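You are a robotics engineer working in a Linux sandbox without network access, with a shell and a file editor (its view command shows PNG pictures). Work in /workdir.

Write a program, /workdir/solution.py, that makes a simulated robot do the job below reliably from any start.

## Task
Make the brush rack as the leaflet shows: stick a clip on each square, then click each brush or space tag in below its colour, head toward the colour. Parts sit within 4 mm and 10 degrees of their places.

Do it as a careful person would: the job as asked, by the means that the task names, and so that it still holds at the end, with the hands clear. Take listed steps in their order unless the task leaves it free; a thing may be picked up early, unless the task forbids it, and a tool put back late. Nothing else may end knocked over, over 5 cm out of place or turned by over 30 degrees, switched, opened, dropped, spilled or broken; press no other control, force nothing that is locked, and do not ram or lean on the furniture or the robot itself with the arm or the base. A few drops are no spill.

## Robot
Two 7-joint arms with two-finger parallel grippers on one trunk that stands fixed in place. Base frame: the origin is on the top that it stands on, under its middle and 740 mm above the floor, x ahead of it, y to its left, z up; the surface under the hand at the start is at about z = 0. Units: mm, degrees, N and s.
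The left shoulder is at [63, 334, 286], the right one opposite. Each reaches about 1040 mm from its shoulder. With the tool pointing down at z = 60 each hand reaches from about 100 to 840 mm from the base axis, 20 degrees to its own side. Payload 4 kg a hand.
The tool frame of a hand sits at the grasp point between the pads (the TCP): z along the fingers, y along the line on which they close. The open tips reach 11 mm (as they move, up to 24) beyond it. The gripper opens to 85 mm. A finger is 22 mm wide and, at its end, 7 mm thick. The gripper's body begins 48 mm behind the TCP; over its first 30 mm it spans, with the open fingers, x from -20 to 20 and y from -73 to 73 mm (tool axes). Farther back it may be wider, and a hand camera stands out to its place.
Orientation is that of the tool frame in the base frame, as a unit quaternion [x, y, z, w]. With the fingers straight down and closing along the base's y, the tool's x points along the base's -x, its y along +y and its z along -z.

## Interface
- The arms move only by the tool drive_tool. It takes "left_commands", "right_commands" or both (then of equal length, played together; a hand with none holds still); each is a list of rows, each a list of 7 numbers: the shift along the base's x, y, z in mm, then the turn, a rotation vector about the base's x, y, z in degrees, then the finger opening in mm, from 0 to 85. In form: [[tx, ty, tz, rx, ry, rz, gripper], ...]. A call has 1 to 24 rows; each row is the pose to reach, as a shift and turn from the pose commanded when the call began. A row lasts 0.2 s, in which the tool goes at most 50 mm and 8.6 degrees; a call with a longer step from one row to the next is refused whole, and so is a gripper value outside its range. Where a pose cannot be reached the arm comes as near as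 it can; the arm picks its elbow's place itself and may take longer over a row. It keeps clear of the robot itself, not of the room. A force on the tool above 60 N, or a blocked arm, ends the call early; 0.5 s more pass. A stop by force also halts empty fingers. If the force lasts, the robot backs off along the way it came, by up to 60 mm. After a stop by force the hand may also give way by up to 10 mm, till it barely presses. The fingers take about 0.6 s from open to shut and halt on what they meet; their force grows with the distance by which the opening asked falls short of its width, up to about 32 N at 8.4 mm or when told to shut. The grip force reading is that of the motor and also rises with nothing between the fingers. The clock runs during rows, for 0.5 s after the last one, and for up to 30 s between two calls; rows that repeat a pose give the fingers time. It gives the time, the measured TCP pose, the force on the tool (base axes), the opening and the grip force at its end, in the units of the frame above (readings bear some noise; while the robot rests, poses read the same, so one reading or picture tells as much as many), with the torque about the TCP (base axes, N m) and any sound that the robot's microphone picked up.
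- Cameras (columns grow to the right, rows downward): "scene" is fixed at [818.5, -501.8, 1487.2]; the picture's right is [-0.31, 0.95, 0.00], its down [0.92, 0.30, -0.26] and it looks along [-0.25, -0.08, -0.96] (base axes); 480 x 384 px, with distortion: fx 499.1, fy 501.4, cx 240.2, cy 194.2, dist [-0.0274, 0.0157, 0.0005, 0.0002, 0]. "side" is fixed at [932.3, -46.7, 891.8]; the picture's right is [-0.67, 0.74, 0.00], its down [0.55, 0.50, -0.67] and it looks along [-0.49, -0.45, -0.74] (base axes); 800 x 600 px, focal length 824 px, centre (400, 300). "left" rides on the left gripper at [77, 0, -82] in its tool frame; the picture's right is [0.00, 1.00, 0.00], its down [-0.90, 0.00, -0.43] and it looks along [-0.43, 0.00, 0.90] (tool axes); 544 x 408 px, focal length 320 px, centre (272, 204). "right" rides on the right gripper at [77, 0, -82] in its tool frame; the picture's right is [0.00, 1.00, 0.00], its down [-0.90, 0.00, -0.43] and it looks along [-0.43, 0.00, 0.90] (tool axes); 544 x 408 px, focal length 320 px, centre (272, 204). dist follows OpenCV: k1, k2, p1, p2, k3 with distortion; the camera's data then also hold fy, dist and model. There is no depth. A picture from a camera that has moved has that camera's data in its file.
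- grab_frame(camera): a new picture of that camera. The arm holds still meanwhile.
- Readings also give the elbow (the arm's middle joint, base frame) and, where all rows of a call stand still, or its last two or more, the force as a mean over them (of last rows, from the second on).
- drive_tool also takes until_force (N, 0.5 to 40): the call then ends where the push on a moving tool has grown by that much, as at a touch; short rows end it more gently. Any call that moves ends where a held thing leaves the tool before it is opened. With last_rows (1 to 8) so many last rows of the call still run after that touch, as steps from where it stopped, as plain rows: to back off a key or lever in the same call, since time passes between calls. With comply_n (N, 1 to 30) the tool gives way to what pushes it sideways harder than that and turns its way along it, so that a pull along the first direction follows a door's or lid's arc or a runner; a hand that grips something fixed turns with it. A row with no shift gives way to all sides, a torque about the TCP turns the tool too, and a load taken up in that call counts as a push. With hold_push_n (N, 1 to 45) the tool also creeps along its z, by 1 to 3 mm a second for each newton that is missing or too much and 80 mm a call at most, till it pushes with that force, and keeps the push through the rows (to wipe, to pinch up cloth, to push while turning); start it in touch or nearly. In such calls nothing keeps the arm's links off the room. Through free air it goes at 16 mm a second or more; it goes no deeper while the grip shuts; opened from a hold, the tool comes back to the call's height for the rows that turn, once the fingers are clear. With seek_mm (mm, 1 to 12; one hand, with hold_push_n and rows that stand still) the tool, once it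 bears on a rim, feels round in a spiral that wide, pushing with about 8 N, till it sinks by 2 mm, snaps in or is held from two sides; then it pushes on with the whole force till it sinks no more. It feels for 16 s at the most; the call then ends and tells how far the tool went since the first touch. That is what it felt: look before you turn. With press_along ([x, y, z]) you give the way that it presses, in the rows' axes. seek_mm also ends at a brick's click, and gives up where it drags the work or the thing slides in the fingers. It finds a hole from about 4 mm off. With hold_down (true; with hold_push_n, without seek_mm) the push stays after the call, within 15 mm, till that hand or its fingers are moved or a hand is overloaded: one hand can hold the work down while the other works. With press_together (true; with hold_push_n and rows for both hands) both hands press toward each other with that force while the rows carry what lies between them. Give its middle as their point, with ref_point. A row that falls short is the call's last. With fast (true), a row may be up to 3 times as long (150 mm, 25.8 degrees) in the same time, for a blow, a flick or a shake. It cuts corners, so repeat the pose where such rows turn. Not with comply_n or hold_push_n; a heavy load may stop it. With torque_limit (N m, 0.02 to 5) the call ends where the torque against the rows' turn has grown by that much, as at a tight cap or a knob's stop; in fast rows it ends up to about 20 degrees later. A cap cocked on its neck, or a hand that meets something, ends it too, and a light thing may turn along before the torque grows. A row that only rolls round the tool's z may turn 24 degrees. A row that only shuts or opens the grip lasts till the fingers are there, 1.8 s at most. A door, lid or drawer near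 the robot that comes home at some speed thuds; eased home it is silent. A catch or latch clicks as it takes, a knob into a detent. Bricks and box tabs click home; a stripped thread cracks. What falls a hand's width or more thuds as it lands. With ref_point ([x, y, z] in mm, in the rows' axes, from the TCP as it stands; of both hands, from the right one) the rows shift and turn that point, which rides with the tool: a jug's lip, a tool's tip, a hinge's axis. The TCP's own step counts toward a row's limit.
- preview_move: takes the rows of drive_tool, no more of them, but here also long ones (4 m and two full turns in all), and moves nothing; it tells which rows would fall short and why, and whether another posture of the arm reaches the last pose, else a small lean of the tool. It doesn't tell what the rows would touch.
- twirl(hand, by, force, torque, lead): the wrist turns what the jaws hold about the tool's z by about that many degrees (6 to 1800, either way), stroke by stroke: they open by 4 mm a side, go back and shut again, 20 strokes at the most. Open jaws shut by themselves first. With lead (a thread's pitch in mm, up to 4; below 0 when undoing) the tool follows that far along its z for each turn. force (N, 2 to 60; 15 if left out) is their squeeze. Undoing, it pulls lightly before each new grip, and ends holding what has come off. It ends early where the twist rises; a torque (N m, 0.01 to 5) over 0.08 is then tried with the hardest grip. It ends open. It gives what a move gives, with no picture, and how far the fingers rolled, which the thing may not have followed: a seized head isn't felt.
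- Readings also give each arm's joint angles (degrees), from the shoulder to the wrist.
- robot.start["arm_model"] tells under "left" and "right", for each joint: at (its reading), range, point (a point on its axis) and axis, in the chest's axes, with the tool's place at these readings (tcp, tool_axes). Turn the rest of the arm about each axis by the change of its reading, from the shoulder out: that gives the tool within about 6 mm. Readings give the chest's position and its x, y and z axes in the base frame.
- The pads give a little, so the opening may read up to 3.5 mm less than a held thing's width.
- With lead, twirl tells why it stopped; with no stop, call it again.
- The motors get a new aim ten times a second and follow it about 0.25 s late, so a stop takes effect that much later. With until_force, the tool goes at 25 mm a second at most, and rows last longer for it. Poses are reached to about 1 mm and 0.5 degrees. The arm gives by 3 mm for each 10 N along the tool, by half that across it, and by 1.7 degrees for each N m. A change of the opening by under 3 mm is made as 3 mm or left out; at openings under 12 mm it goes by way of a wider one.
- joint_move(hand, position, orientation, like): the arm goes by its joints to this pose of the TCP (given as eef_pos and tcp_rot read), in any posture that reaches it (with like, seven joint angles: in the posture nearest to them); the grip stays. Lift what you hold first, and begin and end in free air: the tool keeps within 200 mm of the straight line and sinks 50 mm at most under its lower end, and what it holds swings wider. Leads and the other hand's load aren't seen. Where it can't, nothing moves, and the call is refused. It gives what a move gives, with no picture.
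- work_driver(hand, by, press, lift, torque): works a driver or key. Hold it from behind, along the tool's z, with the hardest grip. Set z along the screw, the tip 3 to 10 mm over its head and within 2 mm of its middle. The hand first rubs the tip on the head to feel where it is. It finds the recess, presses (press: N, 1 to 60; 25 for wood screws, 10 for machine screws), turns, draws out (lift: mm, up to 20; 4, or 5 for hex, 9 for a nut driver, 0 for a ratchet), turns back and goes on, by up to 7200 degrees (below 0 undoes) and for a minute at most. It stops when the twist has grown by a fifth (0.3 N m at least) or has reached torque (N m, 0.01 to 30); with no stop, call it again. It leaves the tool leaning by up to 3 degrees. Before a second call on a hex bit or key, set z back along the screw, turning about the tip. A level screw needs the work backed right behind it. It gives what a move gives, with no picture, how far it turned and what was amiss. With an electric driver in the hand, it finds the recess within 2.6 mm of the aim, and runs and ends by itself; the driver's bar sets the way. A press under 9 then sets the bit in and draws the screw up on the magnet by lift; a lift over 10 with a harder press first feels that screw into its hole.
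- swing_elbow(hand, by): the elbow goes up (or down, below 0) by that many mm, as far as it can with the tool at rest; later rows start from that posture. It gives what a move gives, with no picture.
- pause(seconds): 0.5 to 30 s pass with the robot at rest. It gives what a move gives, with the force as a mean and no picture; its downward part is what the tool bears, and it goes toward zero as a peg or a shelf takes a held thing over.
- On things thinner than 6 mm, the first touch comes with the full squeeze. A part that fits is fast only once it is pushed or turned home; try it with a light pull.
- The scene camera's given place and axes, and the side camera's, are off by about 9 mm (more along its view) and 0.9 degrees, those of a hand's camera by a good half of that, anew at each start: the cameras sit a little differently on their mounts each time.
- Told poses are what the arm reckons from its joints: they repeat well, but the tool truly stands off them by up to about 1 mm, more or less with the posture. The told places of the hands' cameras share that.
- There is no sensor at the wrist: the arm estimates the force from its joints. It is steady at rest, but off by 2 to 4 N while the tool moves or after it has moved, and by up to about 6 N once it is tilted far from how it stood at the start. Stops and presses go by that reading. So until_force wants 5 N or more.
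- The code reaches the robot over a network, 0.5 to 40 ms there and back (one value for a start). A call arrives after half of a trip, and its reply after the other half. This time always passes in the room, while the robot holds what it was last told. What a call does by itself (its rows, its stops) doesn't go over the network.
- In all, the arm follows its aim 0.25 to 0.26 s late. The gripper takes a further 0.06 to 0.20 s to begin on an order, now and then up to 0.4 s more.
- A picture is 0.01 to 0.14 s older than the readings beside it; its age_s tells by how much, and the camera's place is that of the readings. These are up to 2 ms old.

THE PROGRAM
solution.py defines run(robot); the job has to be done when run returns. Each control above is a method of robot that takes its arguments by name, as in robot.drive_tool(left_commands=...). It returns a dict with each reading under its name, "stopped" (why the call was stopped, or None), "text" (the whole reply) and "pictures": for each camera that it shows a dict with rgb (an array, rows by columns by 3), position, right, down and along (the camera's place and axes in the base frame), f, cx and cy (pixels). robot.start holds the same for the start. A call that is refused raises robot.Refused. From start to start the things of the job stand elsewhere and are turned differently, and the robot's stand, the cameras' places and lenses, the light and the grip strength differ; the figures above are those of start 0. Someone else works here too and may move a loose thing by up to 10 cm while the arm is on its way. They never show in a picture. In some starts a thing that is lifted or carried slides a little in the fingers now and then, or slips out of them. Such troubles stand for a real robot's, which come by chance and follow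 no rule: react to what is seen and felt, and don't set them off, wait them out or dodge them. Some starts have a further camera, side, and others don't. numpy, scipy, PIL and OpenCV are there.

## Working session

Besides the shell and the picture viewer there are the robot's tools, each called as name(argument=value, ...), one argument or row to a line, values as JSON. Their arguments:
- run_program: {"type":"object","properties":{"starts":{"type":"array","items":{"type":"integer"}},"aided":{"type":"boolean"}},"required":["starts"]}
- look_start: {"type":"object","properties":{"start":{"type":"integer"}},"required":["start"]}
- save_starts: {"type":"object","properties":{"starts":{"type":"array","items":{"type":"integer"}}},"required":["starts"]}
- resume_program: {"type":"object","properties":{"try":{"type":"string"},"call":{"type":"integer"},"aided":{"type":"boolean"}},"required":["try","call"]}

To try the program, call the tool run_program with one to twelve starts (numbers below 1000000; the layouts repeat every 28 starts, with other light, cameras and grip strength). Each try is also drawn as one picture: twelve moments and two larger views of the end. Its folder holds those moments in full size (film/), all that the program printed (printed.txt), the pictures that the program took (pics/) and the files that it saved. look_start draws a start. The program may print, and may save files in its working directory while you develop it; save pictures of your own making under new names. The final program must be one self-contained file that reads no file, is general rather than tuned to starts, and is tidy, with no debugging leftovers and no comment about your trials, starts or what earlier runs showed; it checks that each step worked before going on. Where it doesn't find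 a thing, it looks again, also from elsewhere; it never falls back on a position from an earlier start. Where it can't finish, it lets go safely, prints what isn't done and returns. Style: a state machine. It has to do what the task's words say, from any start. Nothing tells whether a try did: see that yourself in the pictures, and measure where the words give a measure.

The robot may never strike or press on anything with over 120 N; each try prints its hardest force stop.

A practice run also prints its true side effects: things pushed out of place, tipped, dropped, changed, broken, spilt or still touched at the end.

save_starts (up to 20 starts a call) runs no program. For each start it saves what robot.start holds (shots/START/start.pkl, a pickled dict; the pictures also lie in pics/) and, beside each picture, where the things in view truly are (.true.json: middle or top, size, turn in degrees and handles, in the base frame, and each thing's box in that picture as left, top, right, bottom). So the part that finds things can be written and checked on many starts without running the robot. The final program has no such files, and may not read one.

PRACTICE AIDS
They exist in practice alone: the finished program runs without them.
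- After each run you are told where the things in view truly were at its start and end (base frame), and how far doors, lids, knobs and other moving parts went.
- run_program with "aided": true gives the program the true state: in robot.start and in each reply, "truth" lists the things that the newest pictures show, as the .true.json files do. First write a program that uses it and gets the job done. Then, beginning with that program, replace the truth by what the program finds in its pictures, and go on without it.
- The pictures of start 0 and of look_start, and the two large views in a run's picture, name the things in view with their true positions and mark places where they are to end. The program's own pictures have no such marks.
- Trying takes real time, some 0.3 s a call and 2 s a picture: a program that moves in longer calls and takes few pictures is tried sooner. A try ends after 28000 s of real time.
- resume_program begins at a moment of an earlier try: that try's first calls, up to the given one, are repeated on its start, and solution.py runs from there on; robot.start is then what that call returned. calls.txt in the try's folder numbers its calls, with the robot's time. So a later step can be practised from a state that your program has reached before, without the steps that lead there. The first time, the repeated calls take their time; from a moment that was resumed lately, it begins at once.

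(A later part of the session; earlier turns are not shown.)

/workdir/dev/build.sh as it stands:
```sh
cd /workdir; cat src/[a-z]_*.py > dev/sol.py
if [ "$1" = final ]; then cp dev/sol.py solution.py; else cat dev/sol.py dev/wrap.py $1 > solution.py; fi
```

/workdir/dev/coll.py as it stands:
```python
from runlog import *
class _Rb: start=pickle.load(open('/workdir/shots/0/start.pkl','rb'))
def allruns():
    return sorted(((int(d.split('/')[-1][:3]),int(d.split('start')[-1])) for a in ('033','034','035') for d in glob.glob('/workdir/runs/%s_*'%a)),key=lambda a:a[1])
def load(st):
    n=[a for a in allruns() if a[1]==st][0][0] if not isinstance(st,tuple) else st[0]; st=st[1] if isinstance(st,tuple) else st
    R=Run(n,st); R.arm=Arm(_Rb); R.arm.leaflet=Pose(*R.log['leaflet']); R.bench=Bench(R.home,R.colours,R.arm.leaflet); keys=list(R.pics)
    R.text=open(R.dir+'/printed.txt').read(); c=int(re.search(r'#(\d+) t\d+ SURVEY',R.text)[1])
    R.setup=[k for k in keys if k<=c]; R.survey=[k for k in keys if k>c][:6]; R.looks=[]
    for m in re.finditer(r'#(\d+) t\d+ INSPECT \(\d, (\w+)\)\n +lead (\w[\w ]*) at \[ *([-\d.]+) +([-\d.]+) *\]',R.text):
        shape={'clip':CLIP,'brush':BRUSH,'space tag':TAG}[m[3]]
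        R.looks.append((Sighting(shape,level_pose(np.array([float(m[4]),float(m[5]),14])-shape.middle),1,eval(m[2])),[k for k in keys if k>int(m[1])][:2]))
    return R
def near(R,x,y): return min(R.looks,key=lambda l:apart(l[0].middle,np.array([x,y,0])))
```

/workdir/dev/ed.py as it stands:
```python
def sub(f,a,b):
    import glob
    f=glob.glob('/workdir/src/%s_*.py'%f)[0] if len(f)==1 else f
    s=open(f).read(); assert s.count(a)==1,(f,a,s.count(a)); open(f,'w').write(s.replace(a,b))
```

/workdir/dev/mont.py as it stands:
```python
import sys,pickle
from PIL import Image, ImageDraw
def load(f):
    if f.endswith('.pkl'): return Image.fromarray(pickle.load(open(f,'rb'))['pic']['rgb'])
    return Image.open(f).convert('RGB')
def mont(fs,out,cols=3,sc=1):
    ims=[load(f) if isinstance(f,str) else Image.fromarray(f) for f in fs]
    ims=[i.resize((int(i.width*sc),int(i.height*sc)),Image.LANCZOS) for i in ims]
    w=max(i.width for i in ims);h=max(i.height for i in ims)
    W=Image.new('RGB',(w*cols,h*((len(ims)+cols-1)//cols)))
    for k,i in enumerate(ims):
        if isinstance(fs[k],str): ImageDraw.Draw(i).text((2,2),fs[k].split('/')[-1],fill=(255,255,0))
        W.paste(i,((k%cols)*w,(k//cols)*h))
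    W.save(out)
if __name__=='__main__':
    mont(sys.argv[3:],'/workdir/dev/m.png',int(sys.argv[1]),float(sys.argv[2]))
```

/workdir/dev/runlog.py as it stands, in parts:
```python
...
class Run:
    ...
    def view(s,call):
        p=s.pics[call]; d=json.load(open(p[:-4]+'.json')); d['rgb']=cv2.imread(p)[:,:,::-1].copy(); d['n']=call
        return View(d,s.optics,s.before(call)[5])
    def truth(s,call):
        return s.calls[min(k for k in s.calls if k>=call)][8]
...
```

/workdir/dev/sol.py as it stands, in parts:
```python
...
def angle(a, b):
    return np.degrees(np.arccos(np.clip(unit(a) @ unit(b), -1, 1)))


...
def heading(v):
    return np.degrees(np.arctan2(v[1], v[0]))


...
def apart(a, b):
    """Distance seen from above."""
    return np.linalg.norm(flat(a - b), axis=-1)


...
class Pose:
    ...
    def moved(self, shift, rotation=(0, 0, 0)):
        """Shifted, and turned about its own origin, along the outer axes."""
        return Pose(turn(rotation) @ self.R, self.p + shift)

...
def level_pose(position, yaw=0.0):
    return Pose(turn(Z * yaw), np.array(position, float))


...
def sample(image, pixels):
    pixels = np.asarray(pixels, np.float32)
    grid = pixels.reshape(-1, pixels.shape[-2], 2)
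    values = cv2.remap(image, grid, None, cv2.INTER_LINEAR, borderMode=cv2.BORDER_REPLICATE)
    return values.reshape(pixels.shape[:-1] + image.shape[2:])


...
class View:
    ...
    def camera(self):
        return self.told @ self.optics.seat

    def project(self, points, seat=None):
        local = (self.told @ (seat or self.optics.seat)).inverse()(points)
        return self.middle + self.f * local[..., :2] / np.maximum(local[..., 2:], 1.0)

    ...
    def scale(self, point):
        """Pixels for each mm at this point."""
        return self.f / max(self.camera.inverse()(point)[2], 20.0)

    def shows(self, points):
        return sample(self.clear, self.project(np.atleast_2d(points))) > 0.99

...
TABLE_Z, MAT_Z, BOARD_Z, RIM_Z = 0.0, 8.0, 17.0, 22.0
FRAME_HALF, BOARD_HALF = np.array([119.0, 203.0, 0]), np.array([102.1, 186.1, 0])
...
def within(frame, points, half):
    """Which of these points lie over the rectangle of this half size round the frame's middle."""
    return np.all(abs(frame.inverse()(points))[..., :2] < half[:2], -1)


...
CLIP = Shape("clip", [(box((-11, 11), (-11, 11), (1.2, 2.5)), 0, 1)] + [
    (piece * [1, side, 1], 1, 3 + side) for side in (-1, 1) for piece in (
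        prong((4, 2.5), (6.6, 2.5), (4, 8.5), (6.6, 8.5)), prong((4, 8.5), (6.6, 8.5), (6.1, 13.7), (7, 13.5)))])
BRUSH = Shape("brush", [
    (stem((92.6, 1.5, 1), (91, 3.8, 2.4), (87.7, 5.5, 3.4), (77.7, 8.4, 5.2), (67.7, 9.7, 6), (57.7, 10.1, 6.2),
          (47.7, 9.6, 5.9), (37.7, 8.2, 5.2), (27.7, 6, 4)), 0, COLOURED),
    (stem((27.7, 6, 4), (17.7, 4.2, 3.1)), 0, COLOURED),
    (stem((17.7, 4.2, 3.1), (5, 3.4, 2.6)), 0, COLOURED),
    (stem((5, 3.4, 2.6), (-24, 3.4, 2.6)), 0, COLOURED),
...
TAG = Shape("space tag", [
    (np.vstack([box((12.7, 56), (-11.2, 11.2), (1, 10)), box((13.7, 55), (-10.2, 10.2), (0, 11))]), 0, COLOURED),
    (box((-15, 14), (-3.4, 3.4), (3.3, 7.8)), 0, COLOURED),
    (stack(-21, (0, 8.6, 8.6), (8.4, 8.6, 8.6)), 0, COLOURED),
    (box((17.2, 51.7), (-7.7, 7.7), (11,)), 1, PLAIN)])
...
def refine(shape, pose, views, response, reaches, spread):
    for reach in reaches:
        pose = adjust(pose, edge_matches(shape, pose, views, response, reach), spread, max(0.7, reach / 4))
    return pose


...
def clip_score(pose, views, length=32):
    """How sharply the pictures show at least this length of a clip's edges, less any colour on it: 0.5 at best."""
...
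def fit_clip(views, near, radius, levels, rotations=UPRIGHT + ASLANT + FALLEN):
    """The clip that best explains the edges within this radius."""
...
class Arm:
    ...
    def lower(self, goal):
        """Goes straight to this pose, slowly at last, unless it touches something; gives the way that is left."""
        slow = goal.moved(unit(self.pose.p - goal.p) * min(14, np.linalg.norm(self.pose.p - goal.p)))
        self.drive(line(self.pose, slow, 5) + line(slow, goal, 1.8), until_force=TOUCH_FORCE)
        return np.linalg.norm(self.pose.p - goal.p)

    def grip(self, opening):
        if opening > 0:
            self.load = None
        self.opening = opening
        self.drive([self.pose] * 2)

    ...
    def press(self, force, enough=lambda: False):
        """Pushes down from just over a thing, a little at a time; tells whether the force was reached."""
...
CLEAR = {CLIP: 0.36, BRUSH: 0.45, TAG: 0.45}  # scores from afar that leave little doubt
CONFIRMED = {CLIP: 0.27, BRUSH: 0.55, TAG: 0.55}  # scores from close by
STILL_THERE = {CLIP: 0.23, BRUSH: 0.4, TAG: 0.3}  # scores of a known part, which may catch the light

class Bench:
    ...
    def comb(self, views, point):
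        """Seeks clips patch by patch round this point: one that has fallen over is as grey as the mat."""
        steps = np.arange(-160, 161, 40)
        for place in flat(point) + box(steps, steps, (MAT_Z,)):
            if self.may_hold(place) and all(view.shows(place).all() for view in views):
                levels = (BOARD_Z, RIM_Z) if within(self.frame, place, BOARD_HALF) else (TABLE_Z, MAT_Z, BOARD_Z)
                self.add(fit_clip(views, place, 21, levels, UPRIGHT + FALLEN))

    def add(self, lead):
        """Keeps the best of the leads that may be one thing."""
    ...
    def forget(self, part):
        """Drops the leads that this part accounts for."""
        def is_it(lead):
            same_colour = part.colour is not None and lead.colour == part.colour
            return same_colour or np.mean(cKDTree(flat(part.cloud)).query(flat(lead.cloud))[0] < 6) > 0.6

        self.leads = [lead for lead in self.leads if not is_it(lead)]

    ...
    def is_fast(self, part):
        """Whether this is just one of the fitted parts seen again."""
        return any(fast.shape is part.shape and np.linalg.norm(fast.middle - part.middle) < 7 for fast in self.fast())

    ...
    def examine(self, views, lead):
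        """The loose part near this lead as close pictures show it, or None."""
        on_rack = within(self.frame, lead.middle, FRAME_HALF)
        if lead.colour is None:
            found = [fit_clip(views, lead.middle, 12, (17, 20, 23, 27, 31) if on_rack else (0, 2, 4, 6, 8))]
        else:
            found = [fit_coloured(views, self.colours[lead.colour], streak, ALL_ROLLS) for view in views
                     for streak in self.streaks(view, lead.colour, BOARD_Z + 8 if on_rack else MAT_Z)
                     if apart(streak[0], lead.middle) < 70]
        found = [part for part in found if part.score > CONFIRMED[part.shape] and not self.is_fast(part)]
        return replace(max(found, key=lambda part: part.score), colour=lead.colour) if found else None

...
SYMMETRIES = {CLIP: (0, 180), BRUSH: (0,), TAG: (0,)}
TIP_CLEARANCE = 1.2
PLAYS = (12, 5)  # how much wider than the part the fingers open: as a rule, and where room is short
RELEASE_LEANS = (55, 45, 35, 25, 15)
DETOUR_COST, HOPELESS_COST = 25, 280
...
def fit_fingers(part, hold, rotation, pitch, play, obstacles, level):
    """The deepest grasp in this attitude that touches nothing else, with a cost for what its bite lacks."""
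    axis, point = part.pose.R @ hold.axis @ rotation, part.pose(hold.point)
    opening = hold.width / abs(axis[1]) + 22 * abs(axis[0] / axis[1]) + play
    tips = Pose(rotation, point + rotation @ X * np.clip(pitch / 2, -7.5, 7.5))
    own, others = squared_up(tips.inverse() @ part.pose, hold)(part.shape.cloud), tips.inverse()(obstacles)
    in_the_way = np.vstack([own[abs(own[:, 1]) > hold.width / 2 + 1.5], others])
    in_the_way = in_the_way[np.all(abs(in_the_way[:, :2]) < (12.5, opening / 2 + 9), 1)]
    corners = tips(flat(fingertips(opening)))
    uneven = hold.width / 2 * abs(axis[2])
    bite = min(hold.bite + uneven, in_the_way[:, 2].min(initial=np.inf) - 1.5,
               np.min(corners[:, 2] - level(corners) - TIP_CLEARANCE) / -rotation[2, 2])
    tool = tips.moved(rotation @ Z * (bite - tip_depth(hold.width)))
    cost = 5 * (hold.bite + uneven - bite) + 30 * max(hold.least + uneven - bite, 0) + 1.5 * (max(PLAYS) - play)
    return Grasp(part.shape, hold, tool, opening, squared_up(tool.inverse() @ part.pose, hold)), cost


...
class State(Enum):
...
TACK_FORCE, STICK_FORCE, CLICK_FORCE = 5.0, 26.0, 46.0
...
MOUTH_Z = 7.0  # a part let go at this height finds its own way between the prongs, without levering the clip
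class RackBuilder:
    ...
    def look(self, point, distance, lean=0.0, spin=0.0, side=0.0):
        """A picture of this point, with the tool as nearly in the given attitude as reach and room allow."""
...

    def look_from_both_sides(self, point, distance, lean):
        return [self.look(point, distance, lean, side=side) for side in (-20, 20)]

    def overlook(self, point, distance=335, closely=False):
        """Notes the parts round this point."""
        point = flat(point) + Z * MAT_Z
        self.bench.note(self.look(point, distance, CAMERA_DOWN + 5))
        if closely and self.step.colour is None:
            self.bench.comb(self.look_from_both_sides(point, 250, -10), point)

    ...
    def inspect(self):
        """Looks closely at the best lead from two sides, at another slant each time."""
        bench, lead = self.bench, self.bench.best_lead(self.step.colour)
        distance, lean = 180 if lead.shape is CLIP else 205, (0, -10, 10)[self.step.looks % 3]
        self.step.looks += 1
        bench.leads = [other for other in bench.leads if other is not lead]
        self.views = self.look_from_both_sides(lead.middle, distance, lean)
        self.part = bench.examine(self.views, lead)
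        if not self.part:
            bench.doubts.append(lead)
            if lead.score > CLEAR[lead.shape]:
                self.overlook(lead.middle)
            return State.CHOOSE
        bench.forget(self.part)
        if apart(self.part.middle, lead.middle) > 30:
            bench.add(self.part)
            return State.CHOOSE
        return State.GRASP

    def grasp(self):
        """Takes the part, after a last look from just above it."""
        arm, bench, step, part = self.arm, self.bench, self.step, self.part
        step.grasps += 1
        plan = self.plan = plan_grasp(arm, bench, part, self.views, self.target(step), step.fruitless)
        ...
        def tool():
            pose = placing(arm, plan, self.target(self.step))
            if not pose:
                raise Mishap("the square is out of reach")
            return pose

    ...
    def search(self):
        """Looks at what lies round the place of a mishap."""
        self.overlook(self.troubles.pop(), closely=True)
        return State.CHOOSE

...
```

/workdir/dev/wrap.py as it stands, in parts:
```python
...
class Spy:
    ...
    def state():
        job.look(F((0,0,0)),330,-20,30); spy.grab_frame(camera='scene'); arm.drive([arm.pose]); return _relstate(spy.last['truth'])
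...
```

View /workdir/dev/m.png

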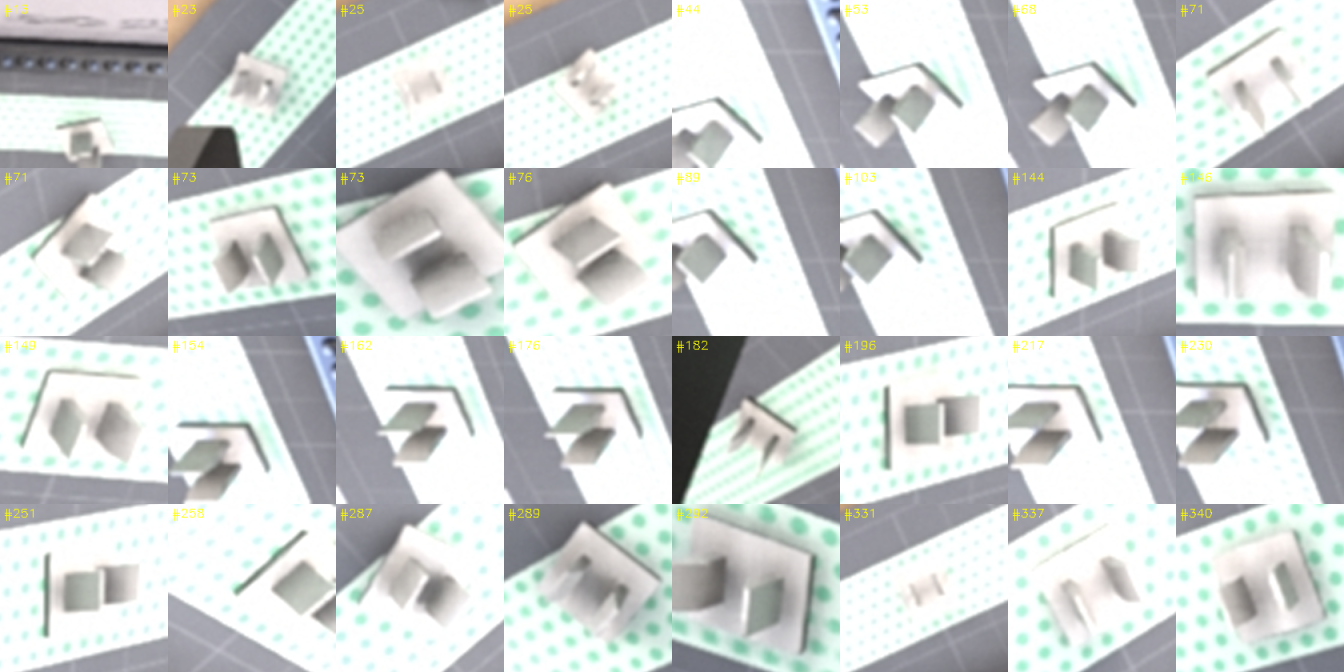

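```bash
cd /workdir/dev && python - <<'E'
from runlog import *
R=Run(50,197)
out=[]
for p,yaw,last in (([500,-530.3,8],0,1000),([506.9,-657.7,8],112,290)):
  pose=level_pose(p,yaw)
  for k in R.pics:
    if 12<k<last:
        v=R.view(k)
        if v.shows(pose(CLIP.points)).all() and v.scale(pose.p)>0.85:
            q=refine(CLIP,pose,[v],any_edge,(2,1.5),(1,1,0,0,0,2))
            d=v.camera.p-pose.p
            out.append((p[0],k,angle(d,Z),heading(d),np.linalg.norm(d),v.scale(pose.p),clip_score(q,[v]),float(sample(v.rgb,v.project(pose([[0,20,0],[0,-20,0]]))).mean())))
for o in sorted(out,key=lambda o:(o[0],o[2])): print('%d #%d slant %.0f from %.0f dist %.0f scale %.1f score %.2f bg %.0f'%o)
E
```

```text
500 #331 slant 1 from 57 dist 328 scale 1.0 score 0.18 bg 255
500 #25 slant 1 from 58 dist 328 scale 1.0 score 0.20 bg 255
500 #406 slant 5 from -26 dist 224 scale 1.5 score 0.20 bg 255
500 #448 slant 7 from 0 dist 177 scale 2.0 score 0.22 bg 254
500 #459 slant 8 from -45 dist 174 scale 2.0 score 0.23 bg 255
500 #532 slant 12 from 30 dist 336 scale 1.0 score 0.14 bg 255
500 #423 slant 15 from -70 dist 182 scale 1.8 score 0.26 bg 249
500 #474 slant 16 from 73 dist 181 scale 1.9 score 0.26 bg 253
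500 #604 slant 19 from -5 dist 164 scale 2.1 score 0.27 bg 255
500 #477 slant 19 from -123 dist 189 scale 1.8 score 0.21 bg 255
500 #401 slant 20 from 94 dist 237 scale 1.5 score 0.16 bg 255
500 #564 slant 21 from -75 dist 196 scale 1.9 score 0.29 bg 253
500 #536 slant 22 from -34 dist 240 scale 1.4 score 0.25 bg 239
500 #988 slant 22 from -142 dist 349 scale 1.1 score 0.21 bg 255
500 #594 slant 23 from -69 dist 180 scale 1.8 score 0.27 bg 254
500 #340 slant 23 from -70 dist 180 scale 1.8 score 0.29 bg 255
500 #420 slant 26 from 44 dist 190 scale 1.7 score 0.24 bg 256
500 #337 slant 26 from 26 dist 179 scale 1.8 score 0.20 bg 255
500 #591 slant 26 from 27 dist 179 scale 1.8 score 0.21 bg 255
500 #429 slant 28 from -3 dist 182 scale 1.8 score 0.27 bg 255
500 #146 slant 30 from 21 dist 178 scale 2.2 score 0.26 bg 254
500 #586 slant 33 from -28 dist 188 scale 1.8 score 0.27 bg 224
500 #577 slant 33 from 91 dist 209 scale 1.7 score 0.23 bg 255
500 #431 slant 33 from -70 dist 195 scale 1.6 score 0.33 bg 254
500 #462 slant 34 from -111 dist 213 scale 1.6 score 0.32 bg 254
500 #584 slant 35 from -4 dist 172 scale 2.0 score 0.27 bg 255
500 #445 slant 35 from 62 dist 209 scale 1.6 score 0.24 bg 255
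500 #403 slant 35 from 67 dist 267 scale 1.3 score 0.21 bg 255
500 #427 slant 35 from -27 dist 179 scale 1.8 score 0.28 bg 251
500 #534 slant 36 from 38 dist 269 scale 1.2 score 0.30 bg 255
500 #602 slant 41 from 49 dist 199 scale 1.7 score 0.30 bg 255
500 #588 slant 42 from -76 dist 216 scale 1.5 score 0.31 bg 255
500 #71 slant 42 from -6 dist 204 scale 1.6 score 0.25 bg 255
500 #73 slant 43 from -52 dist 210 scale 1.6 score 0.33 bg 254
500 #149 slant 43 from 49 dist 208 scale 1.8 score 0.25 bg 255
500 #443 slant 43 from -79 dist 217 scale 1.5 score 0.35 bg 250
500 #425 slant 44 from 21 dist 197 scale 1.6 score 0.25 bg 255
500 #567 slant 44 from -110 dist 261 scale 1.3 score 0.37 bg 247
500 #399 slant 45 from -95 dist 313 scale 1.1 score 0.39 bg 234
500 #582 slant 48 from 36 dist 207 scale 1.6 score 0.31 bg 255
500 #498 slant 49 from -82 dist 243 scale 1.4 score 0.36 bg 229
500 #196 slant 49 from 81 dist 245 scale 1.6 score 0.28 bg 233
500 #144 slant 49 from 52 dist 229 scale 1.5 score 0.29 bg 255
500 #251 slant 50 from 84 dist 253 scale 1.6 score 0.28 bg 234
500 #622 slant 52 from 87 dist 299 scale 1.3 score 0.27 bg 223
500 #931 slant 52 from 87 dist 299 scale 1.3 score 0.26 bg 226
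500 #773 slant 54 from 95 dist 318 scale 1.3 score 0.26 bg 218
500 #369 slant 56 from -139 dist 399 scale 1.0 score 0.29 bg 255
500 #978 slant 59 from -129 dist 322 scale 1.3 score 0.32 bg 255
500 #176 slant 59 from -130 dist 322 scale 1.3 score 0.32 bg 255
500 #162 slant 59 from -129 dist 322 scale 1.3 score 0.32 bg 256
500 #751 slant 60 from -130 dist 323 scale 1.3 score 0.33 bg 255
500 #731 slant 60 from -129 dist 322 scale 1.3 score 0.35 bg 255
500 #571 slant 61 from -94 dist 324 scale 1.1 score 0.29 bg 221
500 #562 slant 62 from -99 dist 369 scale 1.0 score 0.30 bg 214
506 #25 slant 22 from 92 dist 353 scale 1.0 score 0.16 bg 201
506 #23 slant 22 from -99 dist 353 scale 1.0 score 0.28 bg 186
506 #289 slant 30 from -68 dist 179 scale 1.8 score 0.30 bg 177
506 #287 slant 33 from 2 dist 179 scale 1.8 score 0.24 bg 199
506 #76 slant 40 from 33 dist 198 scale 1.9 score 0.31 bg 203
506 #71 slant 49 from 41 dist 228 scale 1.6 score 0.27 bg 205
506 #68 slant 60 from -130 dist 331 scale 1.3 score 0.40 bg 204
506 #53 slant 60 from -130 dist 330 scale 1.3 score 0.42 bg 205
506 #182 slant 61 from -77 dist 327 scale 1.1 score 0.32 bg 155
```

```bash
cd /workdir/dev && cat > t40.py <<'E'
from runlog import *
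from multiprocessing import Pool
def job(d):
    n,st=d.split('/')[-1].split('_start')
    try: R=Run(int(n),st)
    except Exception: return []
    txt=open(d+'/printed.txt').read(); out=[]
    for m in re.finditer(r'#(\d+) t\d+ INSPECT \((\d), None\)\n(?:     #.*\n)*     lead clip at \[(.*?)\] head \S+ tilt \S+ z (\S+) s (\S+) -> (.*)\n#(\d+)',txt):
        a,b=int(m[1]),int(m[7]); ks=[k for k in R.pics if a<k<=b][:2]
        if len(ks)<2: continue
        xy=np.array([*map(float,m[3].split()),10])
        if not m[6].startswith('None'):
            s=float(re.search(r' s (\S+)',m[6])[1])
            if s>0.33: out.append((int(n),int(st),a,float(m[5]),s,0,0,0,0,*xy[:2])); continue
        vs=[R.view(k) for k in ks]
        on=within(R.frame,xy,FRAME_HALF)
        f=fit_clip(vs,xy,12,(17,20,23,27,31) if on else (0,2,4,6,8))
        T=[t for c in (a+1,ks[0],ks[1]) for t in (R.truth(c) or []) if 'clip' in t['name']]
        dist=min([apart(np.array(t['centre']),f.middle) for t in T],default=999)
        out.append((int(n),int(st),a,float(m[5]),f.score,f.pose.tilt,f.pose.p[2],dist,apart(f.middle,xy),*xy[:2]))
    return out
if __name__=='__main__':
    cv2.setNumThreads(1); np.set_printoptions(threshold=99999,precision=2)
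    ds=sorted(sum((glob.glob('/workdir/runs/%03d_*'%n) for n in map(int,sys.argv[1:])),[]))
    A=np.array(sum(Pool(2).map(job,ds,1),[])); np.save('insp.npy',A)
    t=A[:,7]<4
    print('true',t.sum(),np.sort(A[t,4])[:30]); print(A[t&(A[:,4]<0.31)])
    print('false',(~t).sum(),np.sort(A[~t,4])[::-1][:60]); B=A[~t&(A[:,5]<8)]; print(B[np.argsort(-B[:,4])][:30])
E
time python t40.py 36 37 40 41 49 50
```

```text
true 568 [0.27 0.27 0.28 0.29 0.34 0.34 0.34 0.34 0.34 0.35 0.35 0.35 0.35 0.35 0.36 0.36 0.36 0.36 0.36 0.36 0.36 0.36 0.36 0.36 0.37 0.37 0.37 0.37 0.37 0.37]
[[  36.     22.    328.      0.23    0.27    0.      8.      0.83    1.33  496.9  -611.  ]
 [  49.    197.    634.      0.18    0.29    0.      8.      0.9     0.79  500.3  -530.5 ]
 [  50.    197.    284.      0.34    0.28    0.      8.      0.75    0.2   507.   -657.6 ]
 [  50.    197.    335.      0.25    0.27    0.      8.      0.59    0.51  499.4  -530.6 ]]
false 111 [0.24 0.24 0.24 0.23 0.23 0.23 0.23 0.23 0.23 0.23 0.23 0.21 0.21 0.21 0.21 0.21 0.21 0.21 0.21 0.21 0.21 0.2  0.2  0.2  0.2  0.2  0.19 0.19 0.19 0.19 0.19 0.18 0.18 0.18 0.18 0.18 0.18 0.18 0.18
 0.18 0.18 0.18 0.17 0.17 0.17 0.17 0.17 0.17 0.17 0.17 0.17 0.17 0.17 0.17 0.17 0.17 0.16 0.16 0.16 0.16]
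[[  49.    197.    605.      0.      0.24    0.      8.     91.7     0.97  508.   -835.6 ]
 [  50.     49.    283.      0.38    0.24    0.     17.     89.17    0.98  310.1  -585.7 ]
 [  49.    197.    340.      0.25    0.24    0.      8.     90.88    1.26  507.4  -834.5 ]
 [  40.     17.    168.      0.36    0.23    0.     17.    175.57    2.22  317.5  -530.4 ]
 [  40.     17.    189.      0.29    0.23    7.61   15.7    43.84    4.24  315.1  -706.7 ]
 [  49.    197.    265.      0.35    0.23    0.      8.     91.4     0.28  507.6  -835.1 ]
 [  49.    197.    589.      0.      0.21    0.      8.     91.22    0.75  508.4  -835.5 ]
 [  40.     15.    248.      0.33    0.21    0.     17.    135.38    2.63  307.5  -582.8 ]
 [  49.    197.    399.      0.08    0.21    0.      8.     91.45    1.12  508.4  -835.8 ]
 [  40.     15.    297.      0.33    0.21    0.     17.    179.62    2.39  305.4  -493.4 ]
 [  40.     15.    236.      0.37    0.21    0.     17.     45.36    1.87  308.4  -672.1 ]
 [  40.     12.    254.      0.35    0.2     0.     17.    134.87    2.12  312.3  -538.6 ]
 [  49.    197.    383.      0.12    0.2     0.      8.     91.67    1.19  508.3  -835.7 ]
 [  50.    197.    448.      0.27    0.2     0.     17.    134.46   10.93  446.2  -787.5 ]
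 [  49.    197.    415.      0.06    0.19    0.      8.     91.33    0.87  507.7  -834.8 ]
 [  49.    195.    357.      0.32    0.19    7.19    5.33   83.13    6.34  491.4  -768.3 ]
 [  49.    195.    817.      0.09    0.18    0.      8.     69.66   12.14  491.2  -763.1 ]
 [  49.    195.    589.      0.18    0.18    0.     17.    111.5    15.48  434.   -567.7 ]
 [  49.    197.    430.      0.04    0.18    7.85    7.21   90.98    1.28  507.8  -834.7 ]
 [  49.    197.    496.      0.01    0.18    0.      8.     91.4     1.12  508.4  -835.6 ]
 [  40.     12.    191.      0.3     0.17    0.     17.    133.94   14.57  427.5  -665.7 ]
 [  49.    197.    447.      0.23    0.17    7.11    5.54  126.49   11.24  488.7  -791.4 ]
 [  50.    197.    485.      0.24    0.16    0.      8.    189.74   10.99  490.5  -752.5 ]
 [  40.     13.    223.      0.29    0.16    0.     17.     58.21    9.42  428.5  -621.5 ]
 [  49.    195.    392.      0.27    0.15    4.79   21.45  142.93    4.68  374.   -456.5 ]
 [  50.     54.     29.      0.37    0.15    0.     17.     80.55   13.29  421.   -857.5 ]
 [  49.    195.    723.      0.24    0.15    0.      8.    157.03    7.58  492.   -481.5 ]
 [  41.     54.     29.      0.34    0.14    0.     17.     82.78   11.77  421.3  -857.2 ]
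 [  49.    197.    366.      0.25    0.14    0.      8.    139.74   13.43  510.6  -790.  ]
 [  49.    197.    302.      0.29    0.14    0.      8.    103.     14.57  486.4  -836.1 ]]
real	0m35.725s
user	1m7.896s
sys	0m0.793s
```

```bash
cd /workdir && awk '/^#5[0-9][0-9] /{p=1} /^#66[0-9] /{p=0} p' runs/050_start195/printed.txt | sed 's/stopped in row \([0-9]*\) (right hand).*F \[/stop \1 F [/' | cut -c1-230 | head -50; echo; awk '/^#5[1-9][0-9] /{p=1} /^#58[0-9] /{p=0} p' runs/050_start108/printed.txt | sed 's/stopped in row \([0-9]*\) (right hand).*F \[/stop \1 F [/' | cut -c1-230 | head -24
```

```text
#502 t782 INSPECT (3, 3)
     lead brush at [ 471.9 -410.6] head 105 tilt 0 z 9.3 s 1.00 -> brush at [ 470.2 -410.5] head 104 tilt 0 z 8.0 s 0.89 | true brush [471.0, -411.0, 20.0] yaw -166.0 tilt 0
#509 t795 GRASP (3, 3)
     hold 0 direct [ -7.  38.   0. 114.   0.  28. -69.] room 117 lean 0 askew [-0.  0.] w 19.2 pred [ 470.3 -410.8   66.7] 0 | true brush [471.0, -411.0, 72.0] yaw -165.0 tilt 0
#515 t811 PLACE (3, 3)
#521 t822 FASTEN (3, 3)
     #524 verify [0.1 0.7 0. ] head -0.2 tilt 0.0 s 0.92
     #531 ['heard: snap'] F [-1.0, 0.8, 12.2] w 0.0 [324.6, -674.6, 49.0]
     #546 verify [0.1 0.  0. ] head 0.0 tilt 0.0 s 0.92
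#546 t850 INSPECT (5, 5)
     lead brush at [  323.3 -1075.4] head -10 tilt 171 z 31.6 s 0.96 -> brush at [  323.9 -1077. ] head -10 tilt 0 z 8.0 s 0.96 | true brush [323.0, -1077.0, 20.0] yaw 80.0 tilt 0
#552 t861 GRASP (5, 5)
     hold 1 rough [-84.  77.   0.  24. -25.  73.  80.] room 15 lean 25 askew [ 0. -0.] w 22.8 pred [  323.5 -1076.9    66.8] 0 | true brush [323.0, -1077.0, 73.0] yaw 80.0 tilt 0
#558 t876 SET_ASIDE (5, 5)
     #561 SLID [-5.1  0.1  1.6] tilt 0 -> 18 w 22.8
     #563 SLID [ 1.4 -0.1 -2. ] tilt 18 -> 1 w 22.8
#565 t896 INSPECT (5, 5)
     lead brush at [ 471.9 -420.6] head -75 tilt 0 z 8.7 s 1.00 -> brush at [ 471.  -417.4] head -75 tilt 0 z 8.0 s 0.92 | true brush [471.0, -417.0, 20.0] yaw 15.0 tilt 0
#571 t909 GRASP (5, 5)
     #575 ["stop 16 F [-2.6, -1.4, 0.4] w 31.9 [478.3, -446.3, 39.2]
     hold 0 direct [-16.  40.   0. 108.   0.  32. -60.] room 112 lean 0 askew [-0. -0.] w 31.9 pred [ 470.6 -417.5   19.7] 0 | true brush [471.0, -417.0, 20.0] yaw 15.0 tilt 0
grasp, the brush or tag of square 6: the fingers met something on their way down
#575 t922 RECOVER (5, 5)
#575 t922 SEARCH (5, 5)
#579 t929 INSPECT (5, 5)
     lead brush at [ 471.1 -416.9] head -75 tilt 0 z 8.0 s 0.91 -> brush at [ 470.9 -417.7] head -75 tilt 0 z 8.0 s 0.91 | true brush [471.0, -417.0, 20.0] yaw 15.0 tilt 0
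#583 t935 GRASP (5, 5)
     #587 ["stop 16 F [-1.1, -0.5, 1.4] w 31.9 [478.1, -446.3, 38.9]
     hold 0 direct [-16.  40.   0. 109.  -0.  32. 120.] room 112 lean 0 askew [-0.  0.] w 31.9 pred [ 470.7 -417.4   19.4] 0 | true brush [471.0, -417.0, 20.0] yaw 15.0 tilt 0
grasp, the brush or tag of square 6: the fingers met something on their way down
#587 t948 RECOVER (5, 5)
#587 t948 SEARCH (5, 5)
#591 t958 INSPECT (5, 5)
     lead brush at [ 470.6 -417.2] head -75 tilt 0 z 8.0 s 0.92 -> brush at [ 470.6 -417.3] head -75 tilt 0 z 8.0 s 0.91 | true brush [471.0, -417.0, 20.0] yaw 15.0 tilt 0
#595 t966 GRASP (5, 5)
     #599 ["stop 16 F [-1.0, -0.8, 1.3] w 31.7 [478.3, -445.7, 39.2]
     hold 0 direct [-16.  40.   0. 109.   0.  32. -60.] room 112 lean 0 askew [ 0. -0.] w 31.7 pred [ 470.8 -416.8   19.8] 0 | true brush [471.0, -417.0, 20.0] yaw 15.0 tilt 0
grasp, the brush or tag of square 6: the fingers met something on their way down
#599 t979 RECOVER (5, 5)
#599 t979 SEARCH (5, 5)
#603 t986 INSPECT (5, 5)
     lead brush at [ 471.3 -417.2] head -75 tilt 0 z 8.0 s 0.92 -> brush at [ 471.  -417.5] head -75 tilt 0 z 8.0 s 0.92 | true brush [471.0, -417.0, 20.0] yaw 15.0 tilt 0
#608 t997 GRASP (5, 5)
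     #612 ["stop 16 F [-0.2, -0.2, 0.6] w 31.9 [478.8, -445.8, 38.9]
     hold 0 direct [-16.  40.   0. 108.  -0.  32. 120.] room 112 lean 0 askew [-0.  0.] w 31.9 pred [ 471.2 -417.    19.4] 0 | true brush [471.0, -417.0, 20.0] yaw 15.0 tilt 0
grasp, the brush or tag of square 6: the fingers met something on their way down
#612 t1013 RECOVER (5, 5)
#612 t1013 SEARCH (5, 5)
#616 t1022 INSPECT (5, 5)
     lead brush at [ 470.6 -417.3] head -75 tilt 0 z 8.0 s 0.92 -> brush at [ 470.9 -417.5] head -75 tilt 0 z 8.0 s 0.91 | true brush [471.0, -417.0, 20.0] yaw 15.0 tilt 0

#510 t853 INSPECT (3, 3)
     lead brush at [ 309.6 -450.2] head -2 tilt 0 z 8.0 s 0.97 -> brush at [ 391.6 -476.5] head -3 tilt 166 z 20.0 s 0.82 | true brush [395.0, -476.0, 20.0] yaw 88.0 tilt 0
#516 t864 INSPECT (3, 3)
     lead brush at [ 391.6 -476.5] head -3 tilt 166 z 20.0 s 0.82 -> brush at [ 395.5 -476.6] head -2 tilt 0 z 8.0 s 0.99 | true brush [395.0, -476.0, 20.0] yaw 88.0 tilt 0
#522 t880 GRASP (3, 3)
     #526 ["stop 14 F [-1.7, 0.3, 1.0] w 24.4 [425.1, -478.4, 41.3]
     hold 0 rough [-20.  41.   0. 107.   4.  42.  14.] room 142 lean 10 askew [ 0. -0.] w 24.4 pred [ 396.8 -477.1   20.2] 0 | true brush [395.0, -476.0, 20.0] yaw 88.0 tilt 0
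grasp, the brush or tag of square 4: the fingers met something on their way down
#526 t891 RECOVER (3, 3)
#526 t891 SEARCH (3, 3)
#530 t896 INSPECT (3, 3)
     lead brush at [ 395.2 -476.3] head -2 tilt 0 z 8.0 s 0.98 -> brush at [ 395.2 -476.6] head -2 tilt 0 z 8.0 s 0.99 | true brush [395.0, -476.0, 20.0] yaw 88.0 tilt 0
#534 t903 GRASP (3, 3)
     #538 ["stop 15 F [-2.8, -0.7, 1.7] w 29.2 [338.6, -474.2, 39.9]
     hold 1 rough [-27.  31.   0. 131.   0.  18.  25.] room 138 lean 0 askew [ 0. -0.] w 29.2 pred [ 395.1 -476.7   17.7] 0 | true brush [395.0, -476.0, 20.0] yaw 88.0 tilt 0
grasp, the brush or tag of square 4: the fingers met something on their way down
#538 t914 RECOVER (3, 3)
#538 t914 SEARCH (3, 3)
#542 t919 INSPECT (3, 3)
     lead brush at [ 395.5 -476.2] head -2 tilt 0 z 8.0 s 0.99 -> brush at [ 395.4 -476.4] head -2 tilt 0 z 8.0 s 0.99 | true brush [395.0, -476.0, 20.0] yaw 88.0 tilt 0
#546 t928 GRASP (3, 3)
     hold 4 rough [-27.  30.   0. 131.   0.  19. -65.] room 138 lean 0 askew [-0. -0.] w 34.9 pred [ 395.4 -476.1   66.7] 0 | true brush [394.0, -476.0, 73.0] yaw 88.0 tilt 0
#552 t946 SET_ASIDE (3, 3)
#556 t953 INSPECT (3, 3)
```

```bash
cd /workdir/dev && cat ed.py && python - <<'E'
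from ed import sub
sub('f','''    in_the_way = in_the_way[np.all(abs(in_the_way[:, :2]) < (12.5, opening / 2 + 9), 1)]
''','''    beside = abs(in_the_way[:, 1]) - opening / 2
    depths = in_the_way[:, 2] + np.maximum(beside - TIP_ROOM, 0)
    depths = depths[(abs(in_the_way[:, 0]) < 12.5) & (beside < FINGER_ROOM)]
''')
sub('f','''in_the_way[:, 2].min(initial=np.inf) - 1.5''','''depths.min(initial=np.inf) - 1.5''')
sub('f','''TIP_CLEARANCE = 1.2
''','''TIP_CLEARANCE = 1.2
TIP_ROOM, FINGER_ROOM = 9.0, 14.5  # what a finger needs beside the opening: at its tip, and where it is thicker
''')
sub('e','''        """The loose part near this lead as close pictures show it, or None."""''','''        """The loose part near this lead that best explains these close pictures, or None."""''')
sub('e','''[part for part in found if part.score > CONFIRMED[part.shape] and not self.is_fast(part)]''','''[part for part in found if part.score > FAINT[part.shape] and not self.is_fast(part)]''')
sub('e','''CONFIRMED = {CLIP: 0.27, BRUSH: 0.55, TAG: 0.55}  # scores from close by
''','''FAINT = {CLIP: 0.21, BRUSH: 0.45, TAG: 0.45}  # scores from close by that are worth a second look
CONFIRMED = {CLIP: 0.27, BRUSH: 0.55, TAG: 0.55}  # scores from close by that are good enough to grip by
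''')
sub('e','''                levels = (BOARD_Z, RIM_Z) if within(self.frame, place, BOARD_HALF) else (TABLE_Z, MAT_Z, BOARD_Z)
''','''                levels = (BOARD_Z, RIM_Z) if within(self.frame, place, FRAME_HALF + 10) else ()
                levels += () if within(self.frame, place, BOARD_HALF) else (TABLE_Z, MAT_Z)
''')
sub('g','''    def look_from_both_sides(self, point, distance, lean):
        return [self.look(point, distance, lean, side=side) for side in (-20, 20)]
''','''    def look_from_both_sides(self, point, distance, lean, side=20):
        return [self.look(point, distance, lean, side=sign * side) for sign in (-1, 1)]
''')
sub('g','''        """Looks closely at the best lead from two sides, at another slant each time."""''','''        """Looks closely at the best lead from two sides, and again from lower down if it shows only faintly."""''')
sub('g','''        self.views = self.look_from_both_sides(lead.middle, distance, lean)
        self.part = bench.examine(self.views, lead)
        if not self.part:
            bench.doubts.append(lead)
            if lead.score > CLEAR[lead.shape]:
                self.overlook(lead.middle)
            return State.CHOOSE
        bench.forget(self.part)
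        if apart(self.part.middle, lead.middle) > 30:
            bench.add(self.part)
            return State.CHOOSE
        return State.GRASP
''','''        views = self.look_from_both_sides(lead.middle, distance, lean)
        part = bench.examine(views, lead)
        if part and part.score < CONFIRMED[part.shape]:
            views = self.look_from_both_sides(part.middle, distance, 15, 32)
            part = bench.examine(views, part)
        if not part or part.score < CONFIRMED[part.shape]:
            bench.doubts.append(lead)
            if lead.score > CLEAR[lead.shape]:
                self.overlook(lead.middle)
            return State.CHOOSE
        bench.forget(part)
        if apart(part.middle, lead.middle) > 30:
            bench.add(part)
            return State.CHOOSE
        self.part, self.views = part, views
        return State.GRASP
''')
E
cd /workdir; sh dev/build.sh; cat dev/t5.py; ls dev/*.txt dev/*.log 2>/dev/null; grep -n "SET_ASIDE" runs/050_*/printed.txt | cut -d: -f1 | uniq -c; for d in runs/050_*; do grep -c "heard: snap" $d/printed.txt; grep -c "pop" $d/printed.txt; done | xargs; cd dev; python t35.py 50
```

```text
def sub(f,a,b):
    import glob
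    f=glob.glob('/workdir/src/%s_*.py'%f)[0] if len(f)==1 else f
    s=open(f).read(); assert s.count(a)==1,(f,a,s.count(a)); open(f,'w').write(s.replace(a,b))
from coll import *
import time
from multiprocessing import Pool
def job(a):
    R=load(a); b=R.bench; arm=R.arm; out=[]
    for k in R.survey: b.note(R.view(k))
    T=np.array([t['centre'] for t in R.truth(R.survey[0]) if 'clip' in t['name']])
    cl=sorted([l for l in b.leads if l.colour is None],key=lambda l:-l.score)
    out.append(' '.join('%s%.2f'%('' if apart(T,l.middle).min()<10 else 'F',l.score) for l in cl))
    keep=list(b.leads); n=0
    for lead,ks in R.looks:
        V=[R.view(k) for k in ks]; part=b.examine(V,lead)
        if not part:
            if lead.colour is not None or apart(T,lead.middle).min()<10: out.append('LOST %s %s'%(lead.shape.name,lead.middle))
            continue
        d='%s %s tilt %.0f s %.2f'%(part.shape.name,part.middle.round(),part.pose.tilt,part.score)
        if part.colour is None and apart(T,part.middle).min()>3: out.append('FALSE '+d+' zone %s'%b.may_hold(part.middle)); continue
        b.leads=list(keep); b.forget(part); t=time.time(); arm.pose=V[1].tool
        g=plan_grasp(arm,b,part,V,b.frame@level_pose(SQUARES[part.colour or 0]),[])
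        if not g: out.append('NONE '+d+' %.1fs'%(time.time()-t))
        elif not g.direct:
            h=[h is g.hold for h in HOLDS[g.shape]].index(True); lean=angle(g.tool.R@Z,-Z); be=plan_berth(arm,b,g)
            if h or lean>22 or be is None: out.append(d+' h%d lean %.0f j %s askew %s bite %.1f -> tilt %.0f berth %s %.1fs'%(h,lean,arm.posture(g.tool).round(),np.degrees(np.arcsin((part.pose.R@g.hold.axis@g.tool.R)[[0,2]])).round(),24.3-g.held(g.hold.point)[2],(righting(g)[0]@g.held).tilt,be is not None,time.time()-t))
    print('==',a[1],'\n   '.join(out),flush=True)
if __name__=='__main__':
    cv2.setNumThreads(1); sel=list(map(int,sys.argv[1:]))
    Pool(2).map(job,[a for a in allruns() if not sel or a[1] in sel],1)
      8 runs/050_start108/printed.txt
      7 runs/050_start114/printed.txt
     12 runs/050_start195/printed.txt
      6 runs/050_start197/printed.txt
      5 runs/050_start212/printed.txt
      5 runs/050_start233/printed.txt
     11 runs/050_start49/printed.txt
      4 runs/050_start54/printed.txt
8 0 8 0 8 0 7 0 8 0 8 0 8 0 8 0
run start slot call | necky rx ry rz | clipy | laid x y head | clip dy tilt | seen dx
brush 47 mean [ 0.1  0.7 -0.5  0.2 -0.1  0.1  0.5  0.3  0.   0.  -0.1  0.4] sd [0.3 1.2 0.7 0.3 0.5 0.3 0.5 2.4 0.  0.  0.6 0.9]
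tag 16 mean [ 0.1 -0.1  0.4  0.1  0.  -0.   0.6 -0.7  0.   0.   0.1  0.2] sd [0.2 0.5 0.8 0.1 0.5 0.5 0.5 1.2 0.  0.  0.5 1. ]
[[ 50.  108.    4.  834.   -0.2  -0.2  -0.1   0.1   0.9  -0.5   1.6  -0.5   0.    0.   -0.5   1. ]
 [ 50.  114.    6.  594.    0.5   0.2  -0.6   0.7  -1.    0.3  -0.2  -4.5   0.    0.   -0.6   1. ]
 [ 50.  195.    0.  392.    0.7   0.3  -0.9   0.9  -1.1   0.2  -0.6   0.3   0.    0.   -0.8   1. ]
 [ 50.  195.    5.  691.    0.5  -1.1  -1.    0.7  -0.7   0.2  -0.1  -0.6   0.    0.   -1.    1. ]
 [ 50.  197.    2.  680.    0.4   1.6  -1.3   0.4  -0.8  -0.3   0.1  -1.8   0.    0.    0.2   1. ]
 [ 50.  233.    1.  647.    0.6   0.1   1.    0.5  -0.8   0.8  -0.4  -1.7   0.    0.    0.   -1. ]
 [ 50.   54.    7.  604.   -0.6   1.9  -0.6  -0.7   0.7   0.4   1.4  -1.3   0.    0.   -0.9   1. ]]
```

```bash
cd /workdir/dev && python - <<'E'
from ed import sub
sub('g','''            arm.press(TACK_FORCE)
        arm.let_go()
''','''            arm.press(TACK_FORCE)
        elif not self.step.clicked:
            arm.ease_in(tool().moved(-Z * MOUTH_Z), plan.hold.width)
        arm.let_go()
''')
sub('d','''    def let_go(self):
''','''    def ease_in(self, goal, width):
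        """Lets the part sink by itself, follows it down to this pose and nudges it straight without squeezing it."""
        self.grip(width + 16)
        if self.lower(goal) < 2:
            self.grip(width + 1.5)

    def let_go(self):
''')
E
cd /workdir; sh dev/build.sh; cd dev; (timeout 570 python t5.py > t5.out 2>&1; grep -cE "^==" t5.out; grep -E "NONE|LOST|FALSE|berth False|Error" t5.out)
```

```text
26
   FALSE clip [ 480. -730.   14.] tilt 0 s 0.22 zone True
   FALSE clip [ 577. -628.   12.] tilt 9 s 0.23 zone True
   FALSE clip [ 140. -847.    6.] tilt 17 s 0.23 zone False
   FALSE clip [ 229. -478.   27.] tilt 23 s 0.21 zone True
   FALSE clip [ 476. -614.   17.] tilt 25 s 0.22 zone True
   FALSE clip [ 244. -840.   23.] tilt 16 s 0.22 zone True
   FALSE clip [ 497. -827.   10.] tilt 10 s 0.23 zone True
   FALSE clip [ 494. -834.   14.] tilt 0 s 0.24 zone True
   FALSE clip [ 242. -849.   23.] tilt 16 s 0.22 zone True
```

```bash
cd /workdir/dev && python - <<'E'
from ed import sub
sub('g','''            except (Mishap, self.robot.Refused) as mishap:
                print(f"{state.name''','''            except (Mishap, self.robot.Refused, ValueError, cv2.error) as mishap:
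                print(f"{state.name''')
E
cd /workdir; sh dev/build.sh; awk 'length>120' dev/sol.py
```

```text
(no output)
```

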